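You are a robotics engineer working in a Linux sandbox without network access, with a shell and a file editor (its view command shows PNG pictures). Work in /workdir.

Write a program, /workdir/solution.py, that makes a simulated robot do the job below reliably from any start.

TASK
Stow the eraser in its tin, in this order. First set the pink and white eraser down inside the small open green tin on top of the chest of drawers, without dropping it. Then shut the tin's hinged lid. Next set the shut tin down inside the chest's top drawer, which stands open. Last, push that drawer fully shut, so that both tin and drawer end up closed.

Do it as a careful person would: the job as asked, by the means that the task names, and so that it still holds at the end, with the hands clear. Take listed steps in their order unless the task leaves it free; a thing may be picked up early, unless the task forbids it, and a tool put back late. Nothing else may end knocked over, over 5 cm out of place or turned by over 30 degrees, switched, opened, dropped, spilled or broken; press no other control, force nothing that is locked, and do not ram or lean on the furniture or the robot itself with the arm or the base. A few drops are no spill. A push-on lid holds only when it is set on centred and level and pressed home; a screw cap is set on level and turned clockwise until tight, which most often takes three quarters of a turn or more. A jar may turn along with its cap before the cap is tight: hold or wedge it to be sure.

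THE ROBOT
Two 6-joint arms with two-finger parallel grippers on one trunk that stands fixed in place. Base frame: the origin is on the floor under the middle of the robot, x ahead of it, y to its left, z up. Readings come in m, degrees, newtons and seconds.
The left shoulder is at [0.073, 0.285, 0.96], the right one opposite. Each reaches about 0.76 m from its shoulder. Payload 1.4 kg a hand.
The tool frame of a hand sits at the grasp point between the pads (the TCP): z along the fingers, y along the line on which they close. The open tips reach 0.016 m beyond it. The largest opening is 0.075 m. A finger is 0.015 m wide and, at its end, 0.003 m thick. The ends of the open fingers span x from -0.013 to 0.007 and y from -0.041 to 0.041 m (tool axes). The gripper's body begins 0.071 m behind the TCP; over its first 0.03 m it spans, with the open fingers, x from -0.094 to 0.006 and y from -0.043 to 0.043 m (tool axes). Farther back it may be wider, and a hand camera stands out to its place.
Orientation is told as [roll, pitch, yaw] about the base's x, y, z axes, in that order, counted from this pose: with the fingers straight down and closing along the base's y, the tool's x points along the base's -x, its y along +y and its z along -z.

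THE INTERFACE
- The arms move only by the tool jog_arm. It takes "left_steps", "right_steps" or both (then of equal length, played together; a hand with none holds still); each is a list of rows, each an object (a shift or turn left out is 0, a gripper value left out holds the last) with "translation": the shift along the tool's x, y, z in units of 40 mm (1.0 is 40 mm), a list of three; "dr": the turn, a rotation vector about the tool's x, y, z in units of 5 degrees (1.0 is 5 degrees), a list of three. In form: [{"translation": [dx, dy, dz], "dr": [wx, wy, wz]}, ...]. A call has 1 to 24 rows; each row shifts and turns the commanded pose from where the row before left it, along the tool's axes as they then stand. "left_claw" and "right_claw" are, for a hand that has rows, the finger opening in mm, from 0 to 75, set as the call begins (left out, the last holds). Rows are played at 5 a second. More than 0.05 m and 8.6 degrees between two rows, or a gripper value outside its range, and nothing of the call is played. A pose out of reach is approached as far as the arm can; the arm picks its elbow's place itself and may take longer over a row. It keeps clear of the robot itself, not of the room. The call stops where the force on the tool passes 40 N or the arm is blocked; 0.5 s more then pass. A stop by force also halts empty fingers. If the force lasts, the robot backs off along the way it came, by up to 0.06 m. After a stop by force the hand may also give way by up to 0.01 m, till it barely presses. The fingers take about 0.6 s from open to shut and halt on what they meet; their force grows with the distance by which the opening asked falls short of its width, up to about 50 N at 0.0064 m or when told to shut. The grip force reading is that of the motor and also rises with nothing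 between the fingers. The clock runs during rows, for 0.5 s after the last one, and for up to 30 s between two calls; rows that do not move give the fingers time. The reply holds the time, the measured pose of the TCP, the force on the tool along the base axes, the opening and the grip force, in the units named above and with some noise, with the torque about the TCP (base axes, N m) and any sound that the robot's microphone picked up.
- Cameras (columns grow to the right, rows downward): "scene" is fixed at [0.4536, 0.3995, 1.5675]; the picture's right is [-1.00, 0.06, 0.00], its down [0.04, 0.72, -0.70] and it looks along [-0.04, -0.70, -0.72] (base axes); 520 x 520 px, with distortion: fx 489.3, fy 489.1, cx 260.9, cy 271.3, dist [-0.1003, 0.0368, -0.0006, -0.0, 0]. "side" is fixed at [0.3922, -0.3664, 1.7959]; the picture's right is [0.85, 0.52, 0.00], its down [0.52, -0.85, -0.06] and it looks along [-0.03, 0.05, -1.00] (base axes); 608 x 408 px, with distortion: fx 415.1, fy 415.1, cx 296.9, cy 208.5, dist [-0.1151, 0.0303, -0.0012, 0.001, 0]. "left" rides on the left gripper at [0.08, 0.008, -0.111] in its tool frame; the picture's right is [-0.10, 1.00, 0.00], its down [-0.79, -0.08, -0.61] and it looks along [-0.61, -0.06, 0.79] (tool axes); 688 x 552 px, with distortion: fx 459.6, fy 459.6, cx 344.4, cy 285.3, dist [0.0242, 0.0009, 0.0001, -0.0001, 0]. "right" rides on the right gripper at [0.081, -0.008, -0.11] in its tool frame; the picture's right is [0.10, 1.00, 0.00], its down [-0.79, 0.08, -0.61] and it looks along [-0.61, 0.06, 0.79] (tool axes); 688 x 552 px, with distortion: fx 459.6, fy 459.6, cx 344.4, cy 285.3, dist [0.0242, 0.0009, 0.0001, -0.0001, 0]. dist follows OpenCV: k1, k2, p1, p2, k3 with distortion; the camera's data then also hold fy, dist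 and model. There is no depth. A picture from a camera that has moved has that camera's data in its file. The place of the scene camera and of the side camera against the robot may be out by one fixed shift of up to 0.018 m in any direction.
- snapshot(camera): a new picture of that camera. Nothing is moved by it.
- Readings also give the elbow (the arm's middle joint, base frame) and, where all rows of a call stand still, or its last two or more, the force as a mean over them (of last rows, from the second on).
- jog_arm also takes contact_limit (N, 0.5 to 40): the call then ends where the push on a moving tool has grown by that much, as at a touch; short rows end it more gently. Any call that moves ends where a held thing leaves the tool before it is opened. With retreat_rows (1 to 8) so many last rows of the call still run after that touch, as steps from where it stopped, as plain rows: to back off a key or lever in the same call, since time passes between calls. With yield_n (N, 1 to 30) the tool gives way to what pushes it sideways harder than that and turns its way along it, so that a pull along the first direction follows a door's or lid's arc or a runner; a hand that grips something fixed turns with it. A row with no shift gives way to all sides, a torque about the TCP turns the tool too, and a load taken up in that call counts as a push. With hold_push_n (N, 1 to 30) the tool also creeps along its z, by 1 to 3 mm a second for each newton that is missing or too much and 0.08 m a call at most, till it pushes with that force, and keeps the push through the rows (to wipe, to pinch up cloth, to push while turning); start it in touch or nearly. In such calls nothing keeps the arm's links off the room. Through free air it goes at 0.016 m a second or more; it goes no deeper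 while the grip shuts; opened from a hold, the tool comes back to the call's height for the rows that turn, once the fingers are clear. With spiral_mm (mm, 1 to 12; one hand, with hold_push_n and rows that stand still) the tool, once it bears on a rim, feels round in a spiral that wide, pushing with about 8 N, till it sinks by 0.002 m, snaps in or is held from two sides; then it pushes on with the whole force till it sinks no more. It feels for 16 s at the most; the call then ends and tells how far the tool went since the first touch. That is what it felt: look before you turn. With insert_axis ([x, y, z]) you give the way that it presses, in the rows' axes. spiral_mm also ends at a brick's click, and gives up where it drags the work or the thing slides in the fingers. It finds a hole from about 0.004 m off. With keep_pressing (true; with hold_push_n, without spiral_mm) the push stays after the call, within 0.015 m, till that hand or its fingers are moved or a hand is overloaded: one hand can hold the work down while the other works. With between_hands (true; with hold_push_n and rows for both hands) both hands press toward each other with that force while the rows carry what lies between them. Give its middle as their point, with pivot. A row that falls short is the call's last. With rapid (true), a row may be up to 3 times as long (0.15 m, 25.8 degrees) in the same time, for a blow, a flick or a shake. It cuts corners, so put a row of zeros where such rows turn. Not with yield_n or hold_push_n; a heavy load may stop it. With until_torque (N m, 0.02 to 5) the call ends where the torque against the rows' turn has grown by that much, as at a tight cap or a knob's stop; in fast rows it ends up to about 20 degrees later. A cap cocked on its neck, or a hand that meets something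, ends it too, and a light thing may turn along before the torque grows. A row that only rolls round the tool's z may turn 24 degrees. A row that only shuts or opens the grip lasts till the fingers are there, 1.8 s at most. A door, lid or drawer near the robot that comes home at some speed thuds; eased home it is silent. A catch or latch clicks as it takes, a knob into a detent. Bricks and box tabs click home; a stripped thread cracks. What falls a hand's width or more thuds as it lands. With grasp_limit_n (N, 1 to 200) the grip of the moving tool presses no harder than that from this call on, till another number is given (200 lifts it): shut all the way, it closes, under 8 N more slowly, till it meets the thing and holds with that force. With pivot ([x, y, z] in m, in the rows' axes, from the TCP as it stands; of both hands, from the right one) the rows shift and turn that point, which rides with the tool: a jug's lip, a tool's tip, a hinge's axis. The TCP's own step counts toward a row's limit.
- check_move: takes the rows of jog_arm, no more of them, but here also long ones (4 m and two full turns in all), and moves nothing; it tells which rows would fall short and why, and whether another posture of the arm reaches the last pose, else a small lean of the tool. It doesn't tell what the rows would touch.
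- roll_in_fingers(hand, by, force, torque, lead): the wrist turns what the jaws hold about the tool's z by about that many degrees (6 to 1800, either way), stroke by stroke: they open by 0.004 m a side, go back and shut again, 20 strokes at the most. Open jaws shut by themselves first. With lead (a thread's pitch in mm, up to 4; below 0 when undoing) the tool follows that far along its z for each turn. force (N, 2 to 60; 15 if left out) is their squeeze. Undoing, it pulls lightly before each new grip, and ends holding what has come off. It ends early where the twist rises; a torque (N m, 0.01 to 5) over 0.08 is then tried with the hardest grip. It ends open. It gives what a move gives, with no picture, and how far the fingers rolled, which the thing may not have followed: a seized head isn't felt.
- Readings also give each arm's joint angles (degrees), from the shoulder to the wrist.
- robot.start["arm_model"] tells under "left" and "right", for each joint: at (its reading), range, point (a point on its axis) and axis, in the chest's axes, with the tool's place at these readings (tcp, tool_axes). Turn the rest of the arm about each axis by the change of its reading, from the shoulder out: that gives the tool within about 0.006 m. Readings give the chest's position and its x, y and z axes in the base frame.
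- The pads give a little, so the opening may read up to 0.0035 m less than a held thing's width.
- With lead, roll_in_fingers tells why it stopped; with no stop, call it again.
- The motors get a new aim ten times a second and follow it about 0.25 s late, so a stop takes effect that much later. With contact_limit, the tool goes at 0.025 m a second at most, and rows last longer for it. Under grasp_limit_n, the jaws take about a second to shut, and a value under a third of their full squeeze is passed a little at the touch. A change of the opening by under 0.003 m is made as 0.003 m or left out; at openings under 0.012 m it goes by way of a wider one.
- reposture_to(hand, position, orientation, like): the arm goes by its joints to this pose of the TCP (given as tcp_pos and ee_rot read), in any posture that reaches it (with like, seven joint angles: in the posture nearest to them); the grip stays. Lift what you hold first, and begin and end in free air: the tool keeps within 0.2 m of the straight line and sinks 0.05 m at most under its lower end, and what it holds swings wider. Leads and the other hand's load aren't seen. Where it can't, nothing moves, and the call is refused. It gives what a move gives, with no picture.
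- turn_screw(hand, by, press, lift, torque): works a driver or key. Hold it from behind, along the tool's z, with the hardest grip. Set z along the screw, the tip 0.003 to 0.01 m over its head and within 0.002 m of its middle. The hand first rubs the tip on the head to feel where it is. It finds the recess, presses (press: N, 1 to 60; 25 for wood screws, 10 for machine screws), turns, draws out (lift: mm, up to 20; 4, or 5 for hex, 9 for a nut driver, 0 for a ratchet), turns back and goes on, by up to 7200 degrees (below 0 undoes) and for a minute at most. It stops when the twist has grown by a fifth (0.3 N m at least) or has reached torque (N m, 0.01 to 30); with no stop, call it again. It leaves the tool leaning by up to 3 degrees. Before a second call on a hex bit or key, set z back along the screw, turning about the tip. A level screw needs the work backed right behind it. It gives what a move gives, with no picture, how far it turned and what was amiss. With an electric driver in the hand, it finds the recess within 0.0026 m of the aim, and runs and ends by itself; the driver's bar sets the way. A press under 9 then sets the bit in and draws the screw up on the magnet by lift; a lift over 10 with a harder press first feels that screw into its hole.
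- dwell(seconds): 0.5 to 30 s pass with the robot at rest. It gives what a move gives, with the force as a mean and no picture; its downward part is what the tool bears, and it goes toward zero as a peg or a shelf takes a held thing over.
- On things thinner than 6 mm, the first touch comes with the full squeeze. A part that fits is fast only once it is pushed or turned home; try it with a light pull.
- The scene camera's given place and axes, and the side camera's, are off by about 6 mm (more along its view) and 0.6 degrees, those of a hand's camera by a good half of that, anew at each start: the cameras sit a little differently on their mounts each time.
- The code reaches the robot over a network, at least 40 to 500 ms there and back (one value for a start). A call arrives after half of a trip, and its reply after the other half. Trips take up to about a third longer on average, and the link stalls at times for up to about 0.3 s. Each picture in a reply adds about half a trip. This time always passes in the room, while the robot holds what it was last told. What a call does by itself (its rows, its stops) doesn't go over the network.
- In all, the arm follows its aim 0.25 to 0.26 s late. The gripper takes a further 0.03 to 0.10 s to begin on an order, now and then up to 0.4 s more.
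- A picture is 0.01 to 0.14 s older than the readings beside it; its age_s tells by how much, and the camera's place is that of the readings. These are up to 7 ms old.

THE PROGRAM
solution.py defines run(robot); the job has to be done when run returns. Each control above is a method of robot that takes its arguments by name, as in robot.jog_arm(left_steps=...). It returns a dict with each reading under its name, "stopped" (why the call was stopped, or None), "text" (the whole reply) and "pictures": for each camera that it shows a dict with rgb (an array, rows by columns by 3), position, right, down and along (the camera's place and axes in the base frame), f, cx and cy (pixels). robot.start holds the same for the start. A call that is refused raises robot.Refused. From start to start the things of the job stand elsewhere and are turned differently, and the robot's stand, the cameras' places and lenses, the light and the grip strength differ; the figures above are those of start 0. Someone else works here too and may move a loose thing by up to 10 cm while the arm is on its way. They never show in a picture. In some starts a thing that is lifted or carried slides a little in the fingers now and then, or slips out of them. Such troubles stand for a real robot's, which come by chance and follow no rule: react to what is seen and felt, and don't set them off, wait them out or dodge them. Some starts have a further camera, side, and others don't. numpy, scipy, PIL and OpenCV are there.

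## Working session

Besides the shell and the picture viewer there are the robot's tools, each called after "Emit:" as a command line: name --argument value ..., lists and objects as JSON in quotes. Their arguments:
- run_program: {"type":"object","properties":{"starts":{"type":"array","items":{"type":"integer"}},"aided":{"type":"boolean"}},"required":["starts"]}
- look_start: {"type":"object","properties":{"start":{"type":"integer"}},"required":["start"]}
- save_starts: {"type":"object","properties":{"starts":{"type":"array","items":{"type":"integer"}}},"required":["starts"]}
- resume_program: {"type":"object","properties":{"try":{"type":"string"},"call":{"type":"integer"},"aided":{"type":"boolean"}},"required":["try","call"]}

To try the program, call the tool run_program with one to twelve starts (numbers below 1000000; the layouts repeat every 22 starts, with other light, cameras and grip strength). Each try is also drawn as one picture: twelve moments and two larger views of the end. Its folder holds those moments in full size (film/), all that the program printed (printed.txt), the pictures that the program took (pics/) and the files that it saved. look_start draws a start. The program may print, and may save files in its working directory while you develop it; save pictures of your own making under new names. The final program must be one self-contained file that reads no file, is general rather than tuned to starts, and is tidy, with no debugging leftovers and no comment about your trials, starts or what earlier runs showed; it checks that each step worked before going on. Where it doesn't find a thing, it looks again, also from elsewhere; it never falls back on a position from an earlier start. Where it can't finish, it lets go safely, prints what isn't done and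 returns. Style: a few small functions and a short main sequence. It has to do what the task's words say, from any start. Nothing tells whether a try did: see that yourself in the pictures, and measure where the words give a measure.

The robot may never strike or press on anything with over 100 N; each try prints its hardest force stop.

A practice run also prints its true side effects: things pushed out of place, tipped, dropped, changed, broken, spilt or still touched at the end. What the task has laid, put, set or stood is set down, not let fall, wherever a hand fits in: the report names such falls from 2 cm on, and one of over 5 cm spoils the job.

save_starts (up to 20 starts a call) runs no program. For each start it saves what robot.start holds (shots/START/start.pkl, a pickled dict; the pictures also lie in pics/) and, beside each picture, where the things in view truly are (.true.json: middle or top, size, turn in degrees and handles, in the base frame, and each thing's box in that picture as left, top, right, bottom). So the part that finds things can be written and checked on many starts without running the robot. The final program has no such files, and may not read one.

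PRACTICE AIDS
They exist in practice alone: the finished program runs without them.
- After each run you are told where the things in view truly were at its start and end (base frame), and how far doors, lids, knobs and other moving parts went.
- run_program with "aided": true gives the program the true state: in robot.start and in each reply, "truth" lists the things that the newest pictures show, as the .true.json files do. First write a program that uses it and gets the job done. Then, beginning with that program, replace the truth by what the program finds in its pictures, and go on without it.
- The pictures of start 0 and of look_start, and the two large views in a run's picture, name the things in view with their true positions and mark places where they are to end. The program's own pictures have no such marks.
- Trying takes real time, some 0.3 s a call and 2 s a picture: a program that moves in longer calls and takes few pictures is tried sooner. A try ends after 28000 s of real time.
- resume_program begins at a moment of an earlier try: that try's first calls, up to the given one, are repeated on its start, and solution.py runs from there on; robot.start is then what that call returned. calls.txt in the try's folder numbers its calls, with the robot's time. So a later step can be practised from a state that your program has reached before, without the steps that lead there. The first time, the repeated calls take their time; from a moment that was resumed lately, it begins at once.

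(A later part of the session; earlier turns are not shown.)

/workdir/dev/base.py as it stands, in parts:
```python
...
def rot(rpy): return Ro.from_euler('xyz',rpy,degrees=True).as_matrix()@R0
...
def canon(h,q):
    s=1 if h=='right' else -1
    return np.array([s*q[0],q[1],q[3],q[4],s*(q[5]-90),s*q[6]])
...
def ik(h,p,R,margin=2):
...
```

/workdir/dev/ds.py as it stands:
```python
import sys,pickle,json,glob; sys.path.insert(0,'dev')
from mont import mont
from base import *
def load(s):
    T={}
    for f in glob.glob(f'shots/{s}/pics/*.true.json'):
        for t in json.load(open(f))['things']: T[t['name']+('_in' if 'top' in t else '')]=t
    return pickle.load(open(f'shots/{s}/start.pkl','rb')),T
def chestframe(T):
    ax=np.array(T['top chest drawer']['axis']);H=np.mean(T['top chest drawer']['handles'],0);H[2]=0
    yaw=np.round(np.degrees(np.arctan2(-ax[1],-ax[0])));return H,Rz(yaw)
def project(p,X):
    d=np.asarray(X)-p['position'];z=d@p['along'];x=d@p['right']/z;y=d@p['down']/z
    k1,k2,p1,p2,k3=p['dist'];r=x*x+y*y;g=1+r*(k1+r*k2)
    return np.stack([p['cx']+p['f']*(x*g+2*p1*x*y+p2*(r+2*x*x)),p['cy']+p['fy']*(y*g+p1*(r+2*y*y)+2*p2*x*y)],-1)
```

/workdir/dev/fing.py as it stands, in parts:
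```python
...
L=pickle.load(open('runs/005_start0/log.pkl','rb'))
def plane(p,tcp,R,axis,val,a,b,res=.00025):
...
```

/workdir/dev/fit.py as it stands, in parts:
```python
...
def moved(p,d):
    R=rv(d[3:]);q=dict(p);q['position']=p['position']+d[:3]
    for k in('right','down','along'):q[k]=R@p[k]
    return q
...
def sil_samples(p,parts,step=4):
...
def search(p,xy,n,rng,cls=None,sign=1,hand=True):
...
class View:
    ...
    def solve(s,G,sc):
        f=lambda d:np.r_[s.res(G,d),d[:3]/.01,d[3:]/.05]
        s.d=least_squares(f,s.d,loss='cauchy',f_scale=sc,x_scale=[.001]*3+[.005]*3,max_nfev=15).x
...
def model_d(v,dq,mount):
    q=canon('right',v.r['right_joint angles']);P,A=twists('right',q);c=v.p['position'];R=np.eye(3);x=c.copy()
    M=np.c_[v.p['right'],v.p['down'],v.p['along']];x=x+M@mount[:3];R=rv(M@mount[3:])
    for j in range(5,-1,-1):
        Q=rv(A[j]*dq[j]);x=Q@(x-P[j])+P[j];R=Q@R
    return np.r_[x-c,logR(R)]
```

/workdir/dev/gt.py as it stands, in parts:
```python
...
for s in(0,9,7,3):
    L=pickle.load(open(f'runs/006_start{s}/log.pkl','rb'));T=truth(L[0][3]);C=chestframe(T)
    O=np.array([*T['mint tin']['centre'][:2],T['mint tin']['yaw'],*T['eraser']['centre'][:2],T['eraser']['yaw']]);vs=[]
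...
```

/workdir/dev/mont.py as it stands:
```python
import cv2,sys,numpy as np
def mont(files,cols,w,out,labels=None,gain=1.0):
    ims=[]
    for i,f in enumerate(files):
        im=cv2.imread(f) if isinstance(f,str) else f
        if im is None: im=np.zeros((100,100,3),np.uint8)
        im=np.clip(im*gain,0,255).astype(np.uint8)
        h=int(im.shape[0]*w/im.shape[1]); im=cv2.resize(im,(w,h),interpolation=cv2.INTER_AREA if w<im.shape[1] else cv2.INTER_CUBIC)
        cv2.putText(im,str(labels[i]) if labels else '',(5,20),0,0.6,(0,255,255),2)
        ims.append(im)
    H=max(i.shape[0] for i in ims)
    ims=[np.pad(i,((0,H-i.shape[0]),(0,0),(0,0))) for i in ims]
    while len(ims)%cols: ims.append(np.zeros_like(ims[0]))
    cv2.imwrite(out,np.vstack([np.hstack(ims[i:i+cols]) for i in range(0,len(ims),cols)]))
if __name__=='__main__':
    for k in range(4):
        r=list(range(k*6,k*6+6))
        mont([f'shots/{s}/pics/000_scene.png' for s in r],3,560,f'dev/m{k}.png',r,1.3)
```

View /workdir/dev/m0.png

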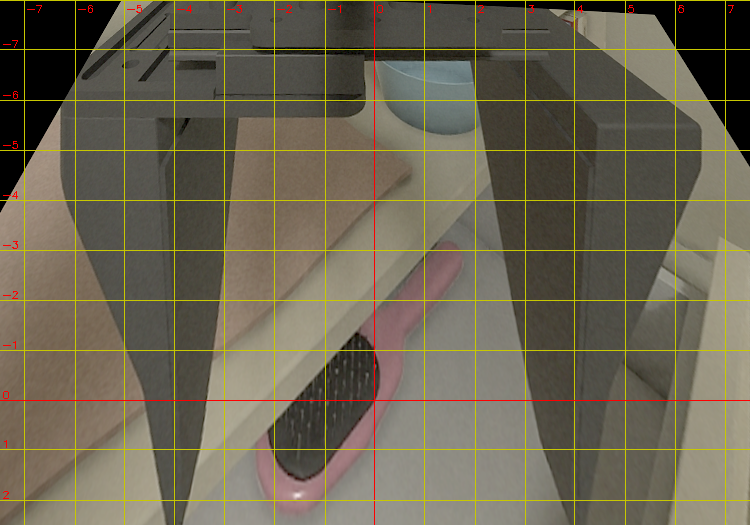

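View /workdir/dev/m1.png

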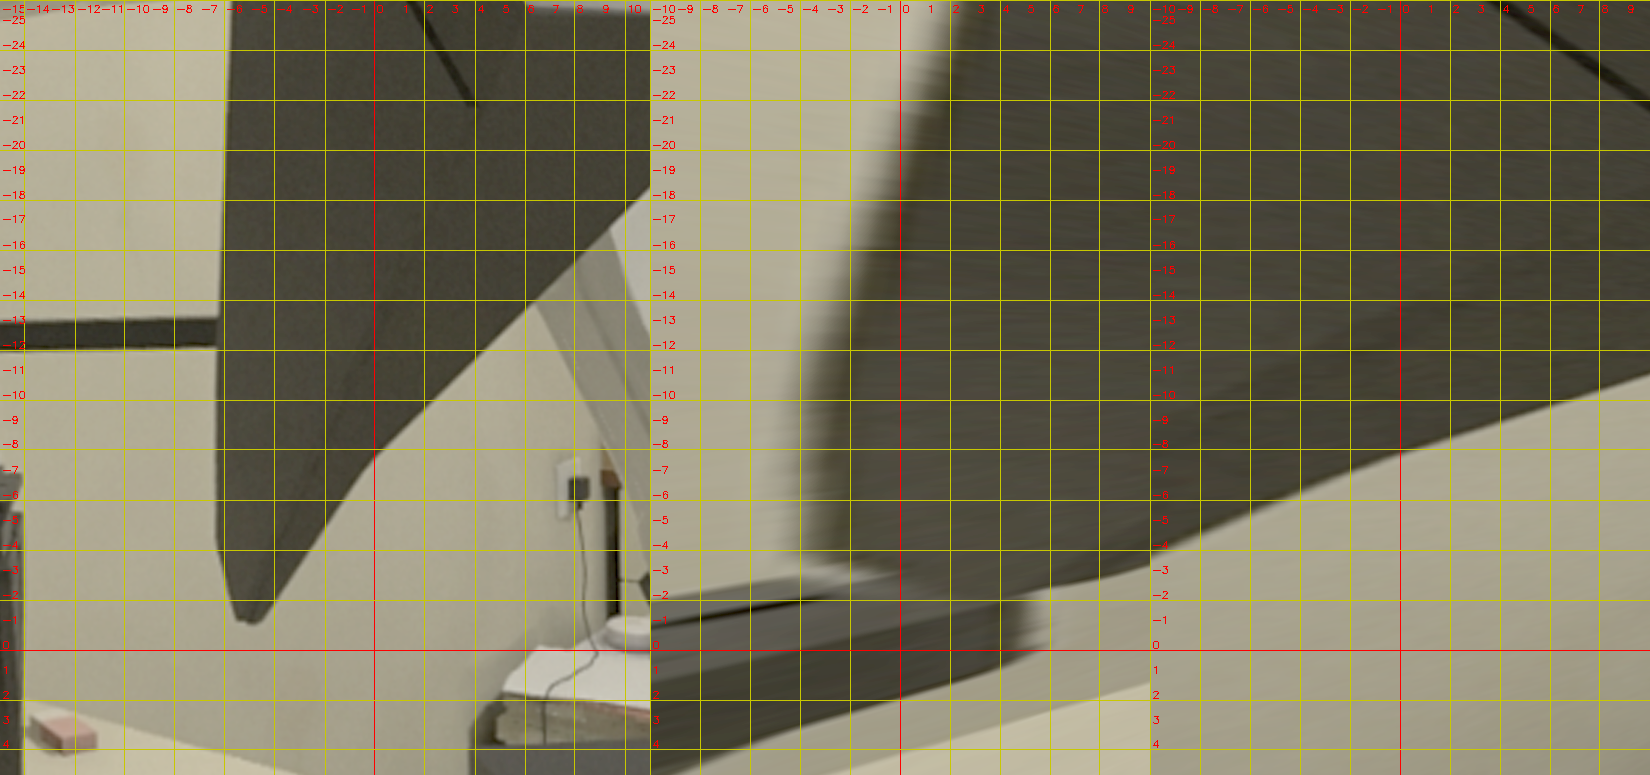

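```bash
cd /workdir; cat > dev/fing2.py <<'E'
exec(open('dev/fing.py').read().split('o=[]')[0])
o=[]
for i,yaw,ax,val,a in((2,0,'y',0,(-.15,.11)),(5,90,'x',-.08,(-.1,.1)),(10,-90,'x',0,(-.1,.1))):
    l=L[i];o.append(plane(l[3]['pictures']['left'],np.array([.4,-.14,.97]),rot([0,0,yaw]),ax,val,a,(-.24,.06),.0004))
cv2.imwrite('dev/m1.png',np.hstack(o))
crops=[]
for h,tips in(('right',((226,210),(466,230))),('left',((215,232),(468,212)))):
    Z=[]
    for s in range(40):
        d,T=load(s);im=d['pictures'][h]['rgb'].astype(np.float32);g=im.mean(-1);row=[]
        for (x,y) in tips:
            w=cv2.GaussianBlur(g,(0,0),1)[y-35:y+45,x-35:x+35];dk=np.percentile(w,8);m=(w<(dk+np.percentile(w[:25],40))/2).astype(np.uint8)
            n,lab=cv2.connectedComponents(m);k=np.bincount(lab[-1][lab[-1]>0]).argmax() if m[-1].any() else -1;ys,xs=np.nonzero(lab==k)
            if len(ys)==0 or ys.min()<2: row+=[np.nan]*2;continue
            row+=[xs[ys<ys.min()+5].mean()+x-35,ys.min()+y-35]
        Z.append(row)
    Z=np.array(Z);print(h,np.nanmedian(Z,0),np.nanmedian(np.abs(Z-np.nanmedian(Z,0)),0)*1.48,np.isnan(Z).sum(0))
    p=d['pictures'][h];R=rot(d[h+'_ee_rot'])
    print(project(p,np.array([[.007,-.039,.016],[.007,.039,.016]])@R.T+d[h+'_tcp_pos']))
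E
export OMP_NUM_THREADS=1 OPENBLAS_NUM_THREADS=1; python3 dev/fing2.py
```

```text
right [220.5893 218.5    465.3508 241.    ] [7.614  6.66   8.8929 5.92  ] [2 2 0 0]
[[221.9556 212.2873]
 [466.4833 233.5338]]
left [220.3269 240.     467.4965 219.    ] [7.3288 7.4    9.6227 8.14  ] [1 1 0 0]
[[219.9673 237.3902]
 [464.8582 216.6641]]
```

View /workdir/dev/m1.png

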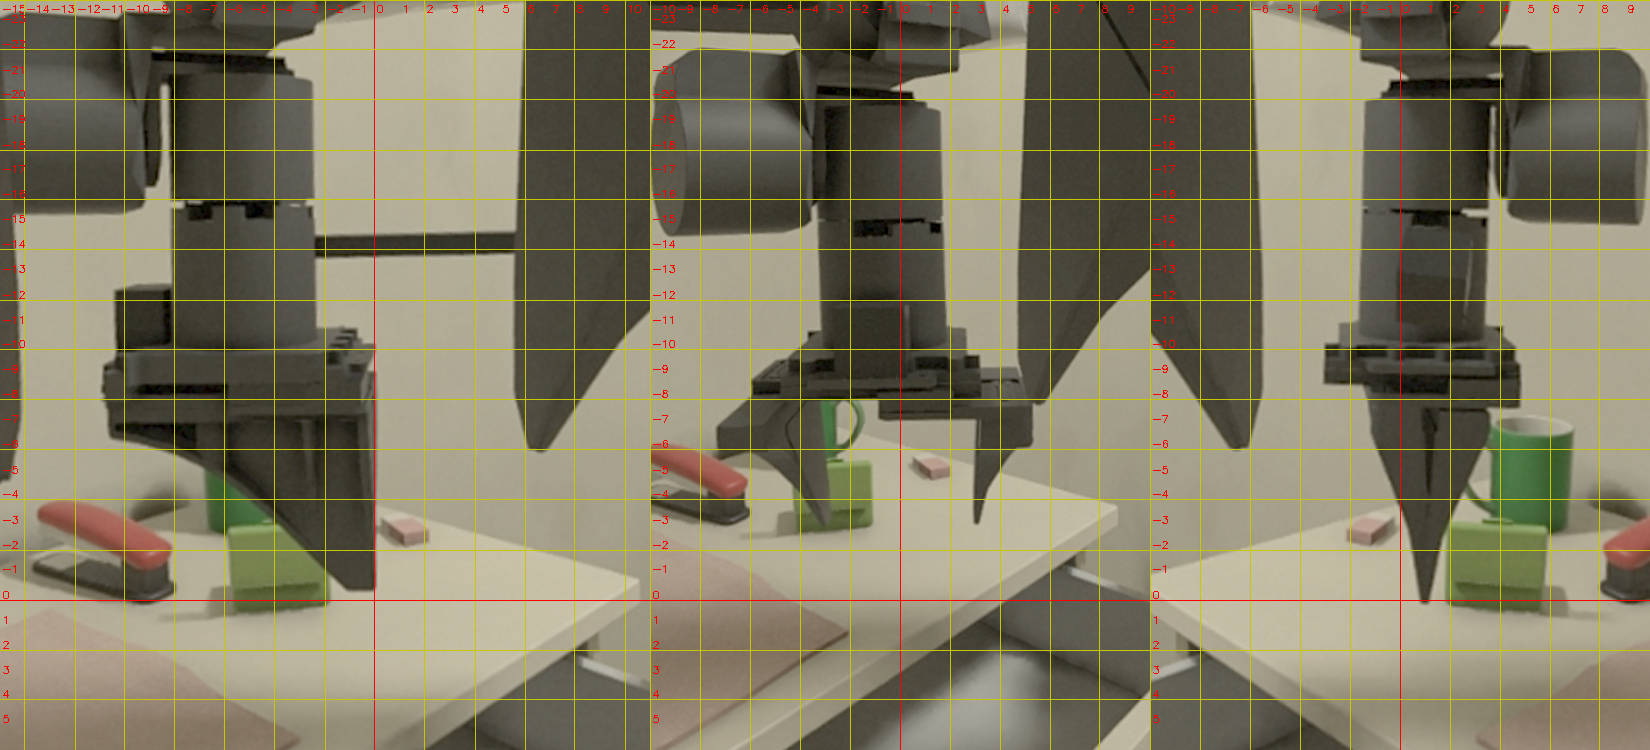

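```bash
cd /workdir; cat > dev/lag.py <<'E'
from ds import *
for s in (0,7,9,3):
    L=pickle.load(open(f'runs/006_start{s}/log.pkl','rb'));prev=canon('right',L[0][3]['right_joint angles']);E=[];Dq=[]
    for l in L[1:]:
        qc=ik('right',*l[4],0);q=canon('right',l[2]['right_joint angles']);E.append(q-qc);Dq.append(qc-prev);prev=q
    E=np.array(E);Dq=np.array(Dq)
    print(s,'pos',[ '%.2f±%.2f'%(E[Dq[:,j]>1,j].mean(),E[Dq[:,j]>1,j].std()) if (Dq[:,j]>1).any() else '-' for j in range(6)])
    print(s,'neg',[ '%.2f±%.2f'%(E[Dq[:,j]<-1,j].mean(),E[Dq[:,j]<-1,j].std()) if (Dq[:,j]<-1).any() else '-' for j in range(6)])
x=np.arange(.3,-.3,-.002);y=np.arange(.55,-.55,-.002);outs=[]
for z in(.84,.87,.90):
    acc=[]
    for s in range(40):
        d,T=load(s);X,Y=np.meshgrid(x,y,indexing='ij');p=d['pictures']['side'];uv=project(p,np.stack([X,Y,X*0+z],-1)).astype(np.float32)
        im=cv2.remap(p['rgb'],uv[...,0],uv[...,1],1).astype(np.float32);im[im.sum(-1)==0]=np.nan;acc.append(im)
    m=np.clip(np.nanmedian(np.array(acc),0)*1.6,0,255).astype(np.uint8)[...,::-1].copy()
    for k in np.arange(-.2,.3,.1): cv2.putText(m,'%.1f-'%k,(0,int((.3-k)*500)+4),0,.4,(0,0,255))
    for k in np.arange(-.5,.51,.1): cv2.putText(m,'|%.1f'%k,(int((.55-k)*500)-2,12),0,.4,(0,0,255))
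    outs.append(m)
cv2.imwrite('dev/m0.png',np.hstack(outs))
E
export OMP_NUM_THREADS=1 OPENBLAS_NUM_THREADS=1; python3 dev/lag.py 2>/dev/null
cat > dev/fing3.py <<'E'
from fit import *
def finger(v,h,s):
    xf0,zt,t0,xb0,xf1,t1,xb1,gap=v;z1=-.008
    return np.array([[x,s*(h+g+y),z] for z,xs,t,g in((zt,(xf0,xb0),t0,0),(z1,(xf1,xb1),t1,gap)) for x in xs for y in(0,t-g)])
V=[]
for s in range(40):
    d,T=load(s)
    for h in('left','right'):
        p=d['pictures'][h];R=rot(d[h+'_ee_rot']);q=dict(p);q['position']=R.T@(p['position']-d[h+'_tcp_pos'])
        for k in('right','down','along'):q[k]=R.T@p[k]
        im=cv2.GaussianBlur(p['rgb'].astype(np.float32),(0,0),.8);q['im']=im[:330].copy();q['dark']=-np.log(im.mean(-1)+5)[:330].copy();del q['rgb']
        V.append(dict(p=q,d=np.zeros(6),h=d[h+'_gripper_width']/2))
v=np.array([.0065,.016,.002,-.012,.0065,.0075,-.034,0.])
def samples(p,v,h):
    out=[]
    for s in(-1,1):
        P=finger(v,h,s);i,j,t,n=sil_samples(p,[P],2.5);X=P[i]+t[:,None]*(P[j]-P[i]);ok=(X[:,2]>-.006);out.append((s,i[ok],j[ok],t[ok],n[ok]))
    return out
def pts(v,h,m): return np.vstack([(lambda P:P[i]+t[:,None]*(P[j]-P[i]))(finger(v,h,s)) for s,i,j,t,n in m])
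for it,rng in enumerate((22,14,8,5,4,4)):
    A=np.zeros((8,8));b=np.zeros(8);rs=[]
    for w in V:
        p=moved(w['p'],w['d']);m=samples(p,v,w['h']);n=np.vstack([x[4] for x in m]);tg,ok=search(p,project(p,pts(v,w['h'],m)),n,rng,'dark',1,False)
        f=lambda z:((project(moved(w['p'],z[8:]),pts(z[:8],w['h'],m))-tg)*n).sum(1)[ok]
        z=np.r_[v,w['d']];r=f(z);J=np.array([f(z+1e-5*e)-r for e in np.eye(14)]).T/1e-5;W=1/(1+(r/(rng/4))**2)
        Pi=np.r_[[0]*8,[1/.0025**2]*3,[1/.005**2]*3];H=J.T@(J*W[:,None])+np.diag(Pi);g=J.T@(W*r)+Pi*z;w['H']=H;w['g']=g;rs.append(np.median(np.abs(r)))
        K=H[:8,8:]@np.linalg.inv(H[8:,8:]);A+=H[:8,:8]-K@H[8:,:8];b+=g[:8]-K@g[8:]
    v0=np.array([.0065,.016,.002,-.012,.0065,.0075,-.034,0.]);Pv=1/np.array([.001,.0003,.001,.001,.001,.002,.003,.001])**2
    dv=-np.linalg.solve(A+np.diag(Pv),b+Pv*(v-v0))*(it>1);v=v+dv
    for w in V:w['d']=w['d']-np.linalg.solve(w['H'][8:,8:],w['g'][8:]+w['H'][8:,:8]@dv)
    print(it,np.median(rs).round(2),np.max(rs).round(2),(v*1e3).round(2))
D=np.array([w['d'] for w in V]);print(D.mean(0)*1e3,D.std(0)*1e3)
o=[]
for w in V[:6]:
    im=np.clip(w['p']['im'][...,::-1]*1.8,0,255).astype(np.uint8);im=cv2.resize(im,None,fx=3,fy=3);p=moved(w['p'],w['d'])
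    for a in project(p,pts(v,w['h'],samples(p,v,w['h']))):cv2.circle(im,tuple(np.int32((a*3+1)*16)),16,(0,0,255),-1,cv2.LINE_AA,4)
    o.append(np.hstack([im[570:990,500:800],im[570:990,1280:1580]]))
mont(o,3,600,'dev/m1.png')
E
python3 dev/fing3.py
```

```text
0 pos ['-0.19±0.09', '-0.37±0.18', '-0.38±0.13', '-0.11±0.32', '-0.19±0.10', '-0.40±0.09']
0 neg ['0.15±0.05', '0.66±0.21', '0.07±0.35', '0.24±0.13', '0.32±0.06', '0.20±0.17']
7 pos ['-0.10±0.14', '-0.49±0.63', '-0.48±0.41', '-0.24±0.47', '-0.27±0.04', '-0.19±0.12']
7 neg ['0.30±0.11', '0.84±0.20', '0.02±0.87', '0.32±0.30', '0.26±0.09', '0.31±0.15']
9 pos ['-0.25±0.18', '-0.39±0.19', '-0.62±0.49', '-0.08±0.25', '-0.33±0.07', '-0.28±0.19']
9 neg ['0.34±0.12', '0.85±0.31', '0.22±0.26', '0.26±0.16', '0.34±0.09', '0.41±0.19']
3 pos ['-0.18±0.17', '-0.66±0.15', '-0.35±0.15', '-0.22±0.26', '-0.21±0.05', '-0.28±0.18']
3 neg ['0.15±0.16', '0.49±0.14', '0.48±0.36', '0.39±0.32', '0.20±0.12', '0.35±0.21']
0 5.4 18.85 [  6.5  16.    2.  -12.    6.5   7.5 -34.    0. ]
1 1.74 3.28 [  6.5  16.    2.  -12.    6.5   7.5 -34.    0. ]
2 1.58 2.12 [  6.3   14.79   2.39  -7.36   5.86   6.66 -30.97   0.72]
3 0.25 0.88 [  5.43  15.23   2.71  -6.4    5.07   7.12 -29.04   0.5 ]
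4 0.1 0.88 [  5.17  15.38   2.82  -6.1    5.02   7.1  -28.95   0.5 ]
5 0.08 0.72 [  5.11  15.42   2.84  -6.02   5.04   7.06 -28.93   0.49]
[-0.2882  0.205   0.5632 -0.3108  0.0416 -0.5306] [3.1628 2.0662 3.8846 2.7764 1.1821 2.8004]
```

View /workdir/dev/m0.png

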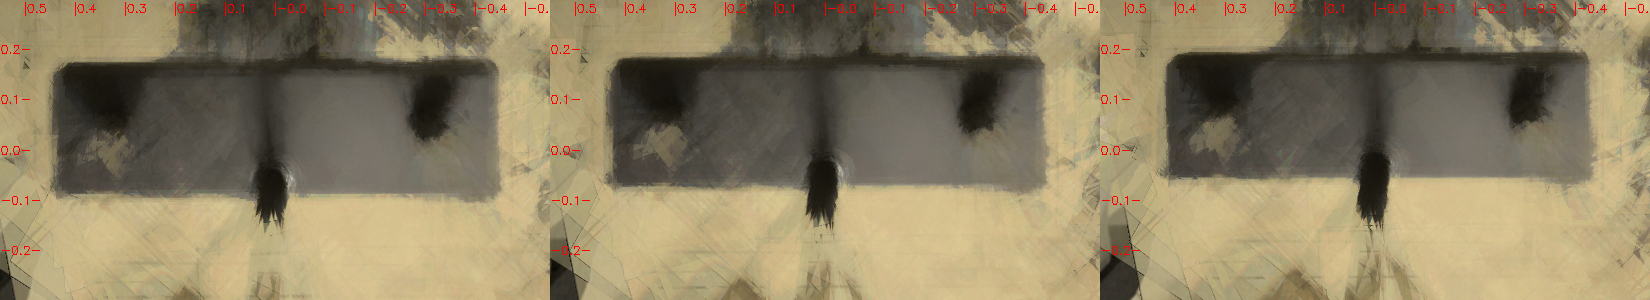

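View /workdir/dev/m1.png

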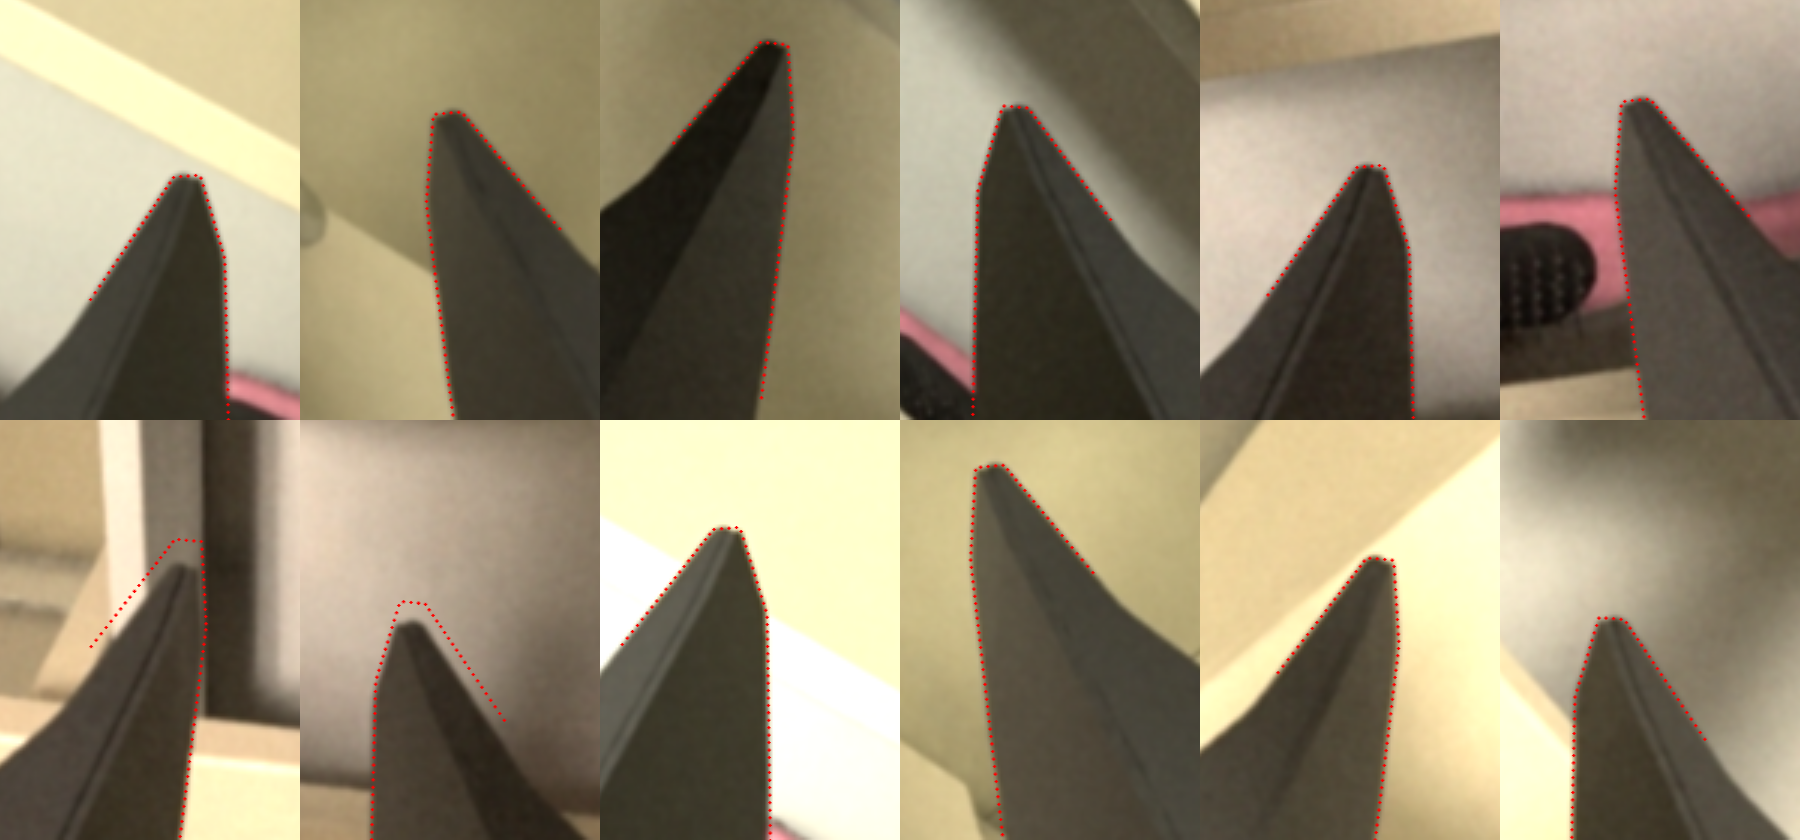

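```bash
cd /workdir; ls; ls dev runs; cat dev/base.py; cat dev/ds.py; cat dev/mont.py
```

```text
dev
pics
runs
shots
solution.py
start0
dev:
base.py
crops.py
ds.py
fing.py
fing2.py
fing3.py
fit.py
gt.pkl
gt.py
gt2.pkl
gt2.py
k1.py
lag.py
m0.png
m1.png
m2.png
m3.png
mont.py
rect.py
summ.py

runs:
003_start14
004_start0
005_start0
006_start0
006_start3
006_start7
006_start9
import numpy as np, cv2, pickle, time
from scipy.spatial.transform import Rotation as Ro
np.set_printoptions(precision=4,suppress=True,linewidth=170)
R0=np.diag([-1.,1.,-1.])
def rot(rpy): return Ro.from_euler('xyz',rpy,degrees=True).as_matrix()@R0
def rpy(R): return Ro.from_matrix(R@R0).as_euler('xyz',degrees=True)
def rv(v): return Ro.from_rotvec(v).as_matrix()
def logR(R): return Ro.from_matrix(R).as_rotvec()
def Rx(a): return rv([np.radians(a),0,0])
def Ry(a): return rv([0,np.radians(a),0])
def Rz(a): return rv([0,0,np.radians(a)])
BASE={'left':np.array([.06,.3,.96]),'right':np.array([.06,-.3,.96])}
TOOL=np.array([.044,0,.1663]);L1=.264;L2=np.hypot(.06,.245);A2=np.degrees(np.arctan2(.06,.245))
LO=np.array([-140,-88,2,-88,-88,-118.]);HI=np.array([140,118,175,88,88,118.])
def canon(h,q):
    s=1 if h=='right' else -1
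    return np.array([s*q[0],q[1],q[3],q[4],s*(q[5]-90),s*q[6]])
def fk(h,q):
    R=Rz(q[0]);p=BASE[h]+R@[.02,0,0];R=R@Ry(q[1]);p=p+R@[0,0,L1];R=R@Ry(q[2]);p=p+R@[-.06,0,.245];R=R@Ry(q[3]);p=p+R@[0,0,.074];R=R@Rx(q[4])@Rz(q[5])
    return p+R@TOOL,R
def ik(h,p,R,margin=2):
    w=np.array(p)-R@TOOL-BASE[h];q1=np.degrees(np.arctan2(w[1],w[0]))
    ph,be,ga=Ro.from_matrix(Rz(-q1)@R).as_euler('YXZ',degrees=True);ph=(ph+45)%360-45
    x=np.hypot(w[0],w[1])-.02-.074*np.sin(np.radians(ph));z=w[2]-.074*np.cos(np.radians(ph))
    c=(x*x+z*z-L1*L1-L2*L2)/(2*L1*L2)
    if abs(c)>=1:return None
    e=np.arccos(c);q2=np.degrees(np.arctan2(x,z)-np.arctan2(L2*np.sin(e),L1+L2*c));q3=np.degrees(e)+A2
    q=np.array([q1,q2,q3,ph-q2-q3,be,ga])
    return q if np.all(q>LO+margin) and np.all(q<HI-margin) else None
LOG=[]
class Arm:
    def __init__(s,robot,h):
        s.robot=robot;s.h=h;s.take(robot.start);s.cp=s.p.copy();s.cR=s.R.copy()
    def take(s,r):
        s.r=r;s.p=np.array(r[s.h+'_tcp_pos']);s.R=rot(r[s.h+'_ee_rot']);s.q=canon(s.h,r[s.h+'_joint angles']);s.F=np.array(r[s.h+'_ft_force'])
    def play(s,poses,claw=None,still=0,tag='',**kw):
        rows=[]
        for p,R in poses:
            rows.append({'translation':list(map(float,s.cR.T@(p-s.cp)/0.04)),'dr':list(map(float,np.degrees(logR(s.cR.T@R))/5))});s.cp=np.array(p,float);s.cR=R
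        rows+=[{}]*still
        for i in range(0,len(rows),24):
            a={s.h+'_steps':rows[i:i+24]}
            if claw is not None:a[s.h+'_claw']=claw
            r=s.robot.jog_arm(**a,**kw);s.take(r)
            if r['stopped']: break
        print(tag,s.h,'t %.1f'%r['clock'],'cmd',s.cp,'err',np.round((s.p-s.cp)*1e3,1),np.round(np.degrees(logR(s.R@s.cR.T)),1),'q',s.q,'F',s.F,'w',r[s.h+'_gripper_width'],r['stopped'])
        return r
    def go(s,p,R=None,step=0.03,turn=7,**kw):
        R=s.cR if R is None else R
        d=np.array(p)-s.cp;w=logR(s.cR.T@R)
        n=int(max(1,np.ceil(np.linalg.norm(d)/step),np.ceil(np.degrees(np.linalg.norm(w))/turn)))
        return s.play([(s.cp+d*i/n,s.cR@rv(w*i/n)) for i in range(1,n+1)],**kw)
    def goq(s,q,**kw):
        q0=ik(s.h,s.cp,s.cR,-3);n=1
        while True:
            P=[fk(s.h,q0+(q-q0)*i/n) for i in range(n+1)]
            if all(np.linalg.norm(a[0]-b[0])<.04 and np.linalg.norm(logR(a[1].T@b[1]))<np.radians(8) for a,b in zip(P,P[1:])):break
            n+=1
        return s.play(P[1:],**kw)
    def goj(s,p,R,**kw):
        q=ik(s.h,p,R)
        if q is None: print('unreachable',p,rpy(R));return None
        return s.goq(q,**kw)
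    def snap(s,c=None,tag=''):
        r=s.robot.snapshot(camera=c or s.h);LOG.append((tag,s.h,{k:v for k,v in s.r.items() if k!='pictures'},r,(s.cp,s.cR)));return r
def dump():
    pickle.dump(LOG,open('log.pkl','wb'))
def truth(r,T=None):
    T={} if T is None else T
    tr=r['truth']
    if isinstance(tr,dict): tr=tr.get('things',tr)
    for t in tr: T[t['name']+('_in' if 'top' in t else '')]=t
    return T
def lean(h,p,yaw,tilt):
    d=np.array(p)[:2]-BASE[h][:2];d/=np.linalg.norm(d)
    return rv(np.radians(tilt)*np.array([d[1],-d[0],0]))@rot([0,0,yaw])
import sys,pickle,json,glob; sys.path.insert(0,'dev')
from mont import mont
from base import *
def load(s):
    T={}
    for f in glob.glob(f'shots/{s}/pics/*.true.json'):
        for t in json.load(open(f))['things']: T[t['name']+('_in' if 'top' in t else '')]=t
    return pickle.load(open(f'shots/{s}/start.pkl','rb')),T
def chestframe(T):
    ax=np.array(T['top chest drawer']['axis']);H=np.mean(T['top chest drawer']['handles'],0);H[2]=0
    yaw=np.round(np.degrees(np.arctan2(-ax[1],-ax[0])));return H,Rz(yaw)
def project(p,X):
    d=np.asarray(X)-p['position'];z=d@p['along'];x=d@p['right']/z;y=d@p['down']/z
    k1,k2,p1,p2,k3=p['dist'];r=x*x+y*y;g=1+r*(k1+r*k2)
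    return np.stack([p['cx']+p['f']*(x*g+2*p1*x*y+p2*(r+2*x*x)),p['cy']+p['fy']*(y*g+p1*(r+2*y*y)+2*p2*x*y)],-1)
import cv2,sys,numpy as np
def mont(files,cols,w,out,labels=None,gain=1.0):
    ims=[]
    for i,f in enumerate(files):
        im=cv2.imread(f) if isinstance(f,str) else f
        if im is None: im=np.zeros((100,100,3),np.uint8)
        im=np.clip(im*gain,0,255).astype(np.uint8)
        h=int(im.shape[0]*w/im.shape[1]); im=cv2.resize(im,(w,h),interpolation=cv2.INTER_AREA if w<im.shape[1] else cv2.INTER_CUBIC)
        cv2.putText(im,str(labels[i]) if labels else '',(5,20),0,0.6,(0,255,255),2)
        ims.append(im)
    H=max(i.shape[0] for i in ims)
    ims=[np.pad(i,((0,H-i.shape[0]),(0,0),(0,0))) for i in ims]
    while len(ims)%cols: ims.append(np.zeros_like(ims[0]))
    cv2.imwrite(out,np.vstack([np.hstack(ims[i:i+cols]) for i in range(0,len(ims),cols)]))
if __name__=='__main__':
    for k in range(4):
        r=list(range(k*6,k*6+6))
        mont([f'shots/{s}/pics/000_scene.png' for s in r],3,560,f'dev/m{k}.png',r,1.3)
```

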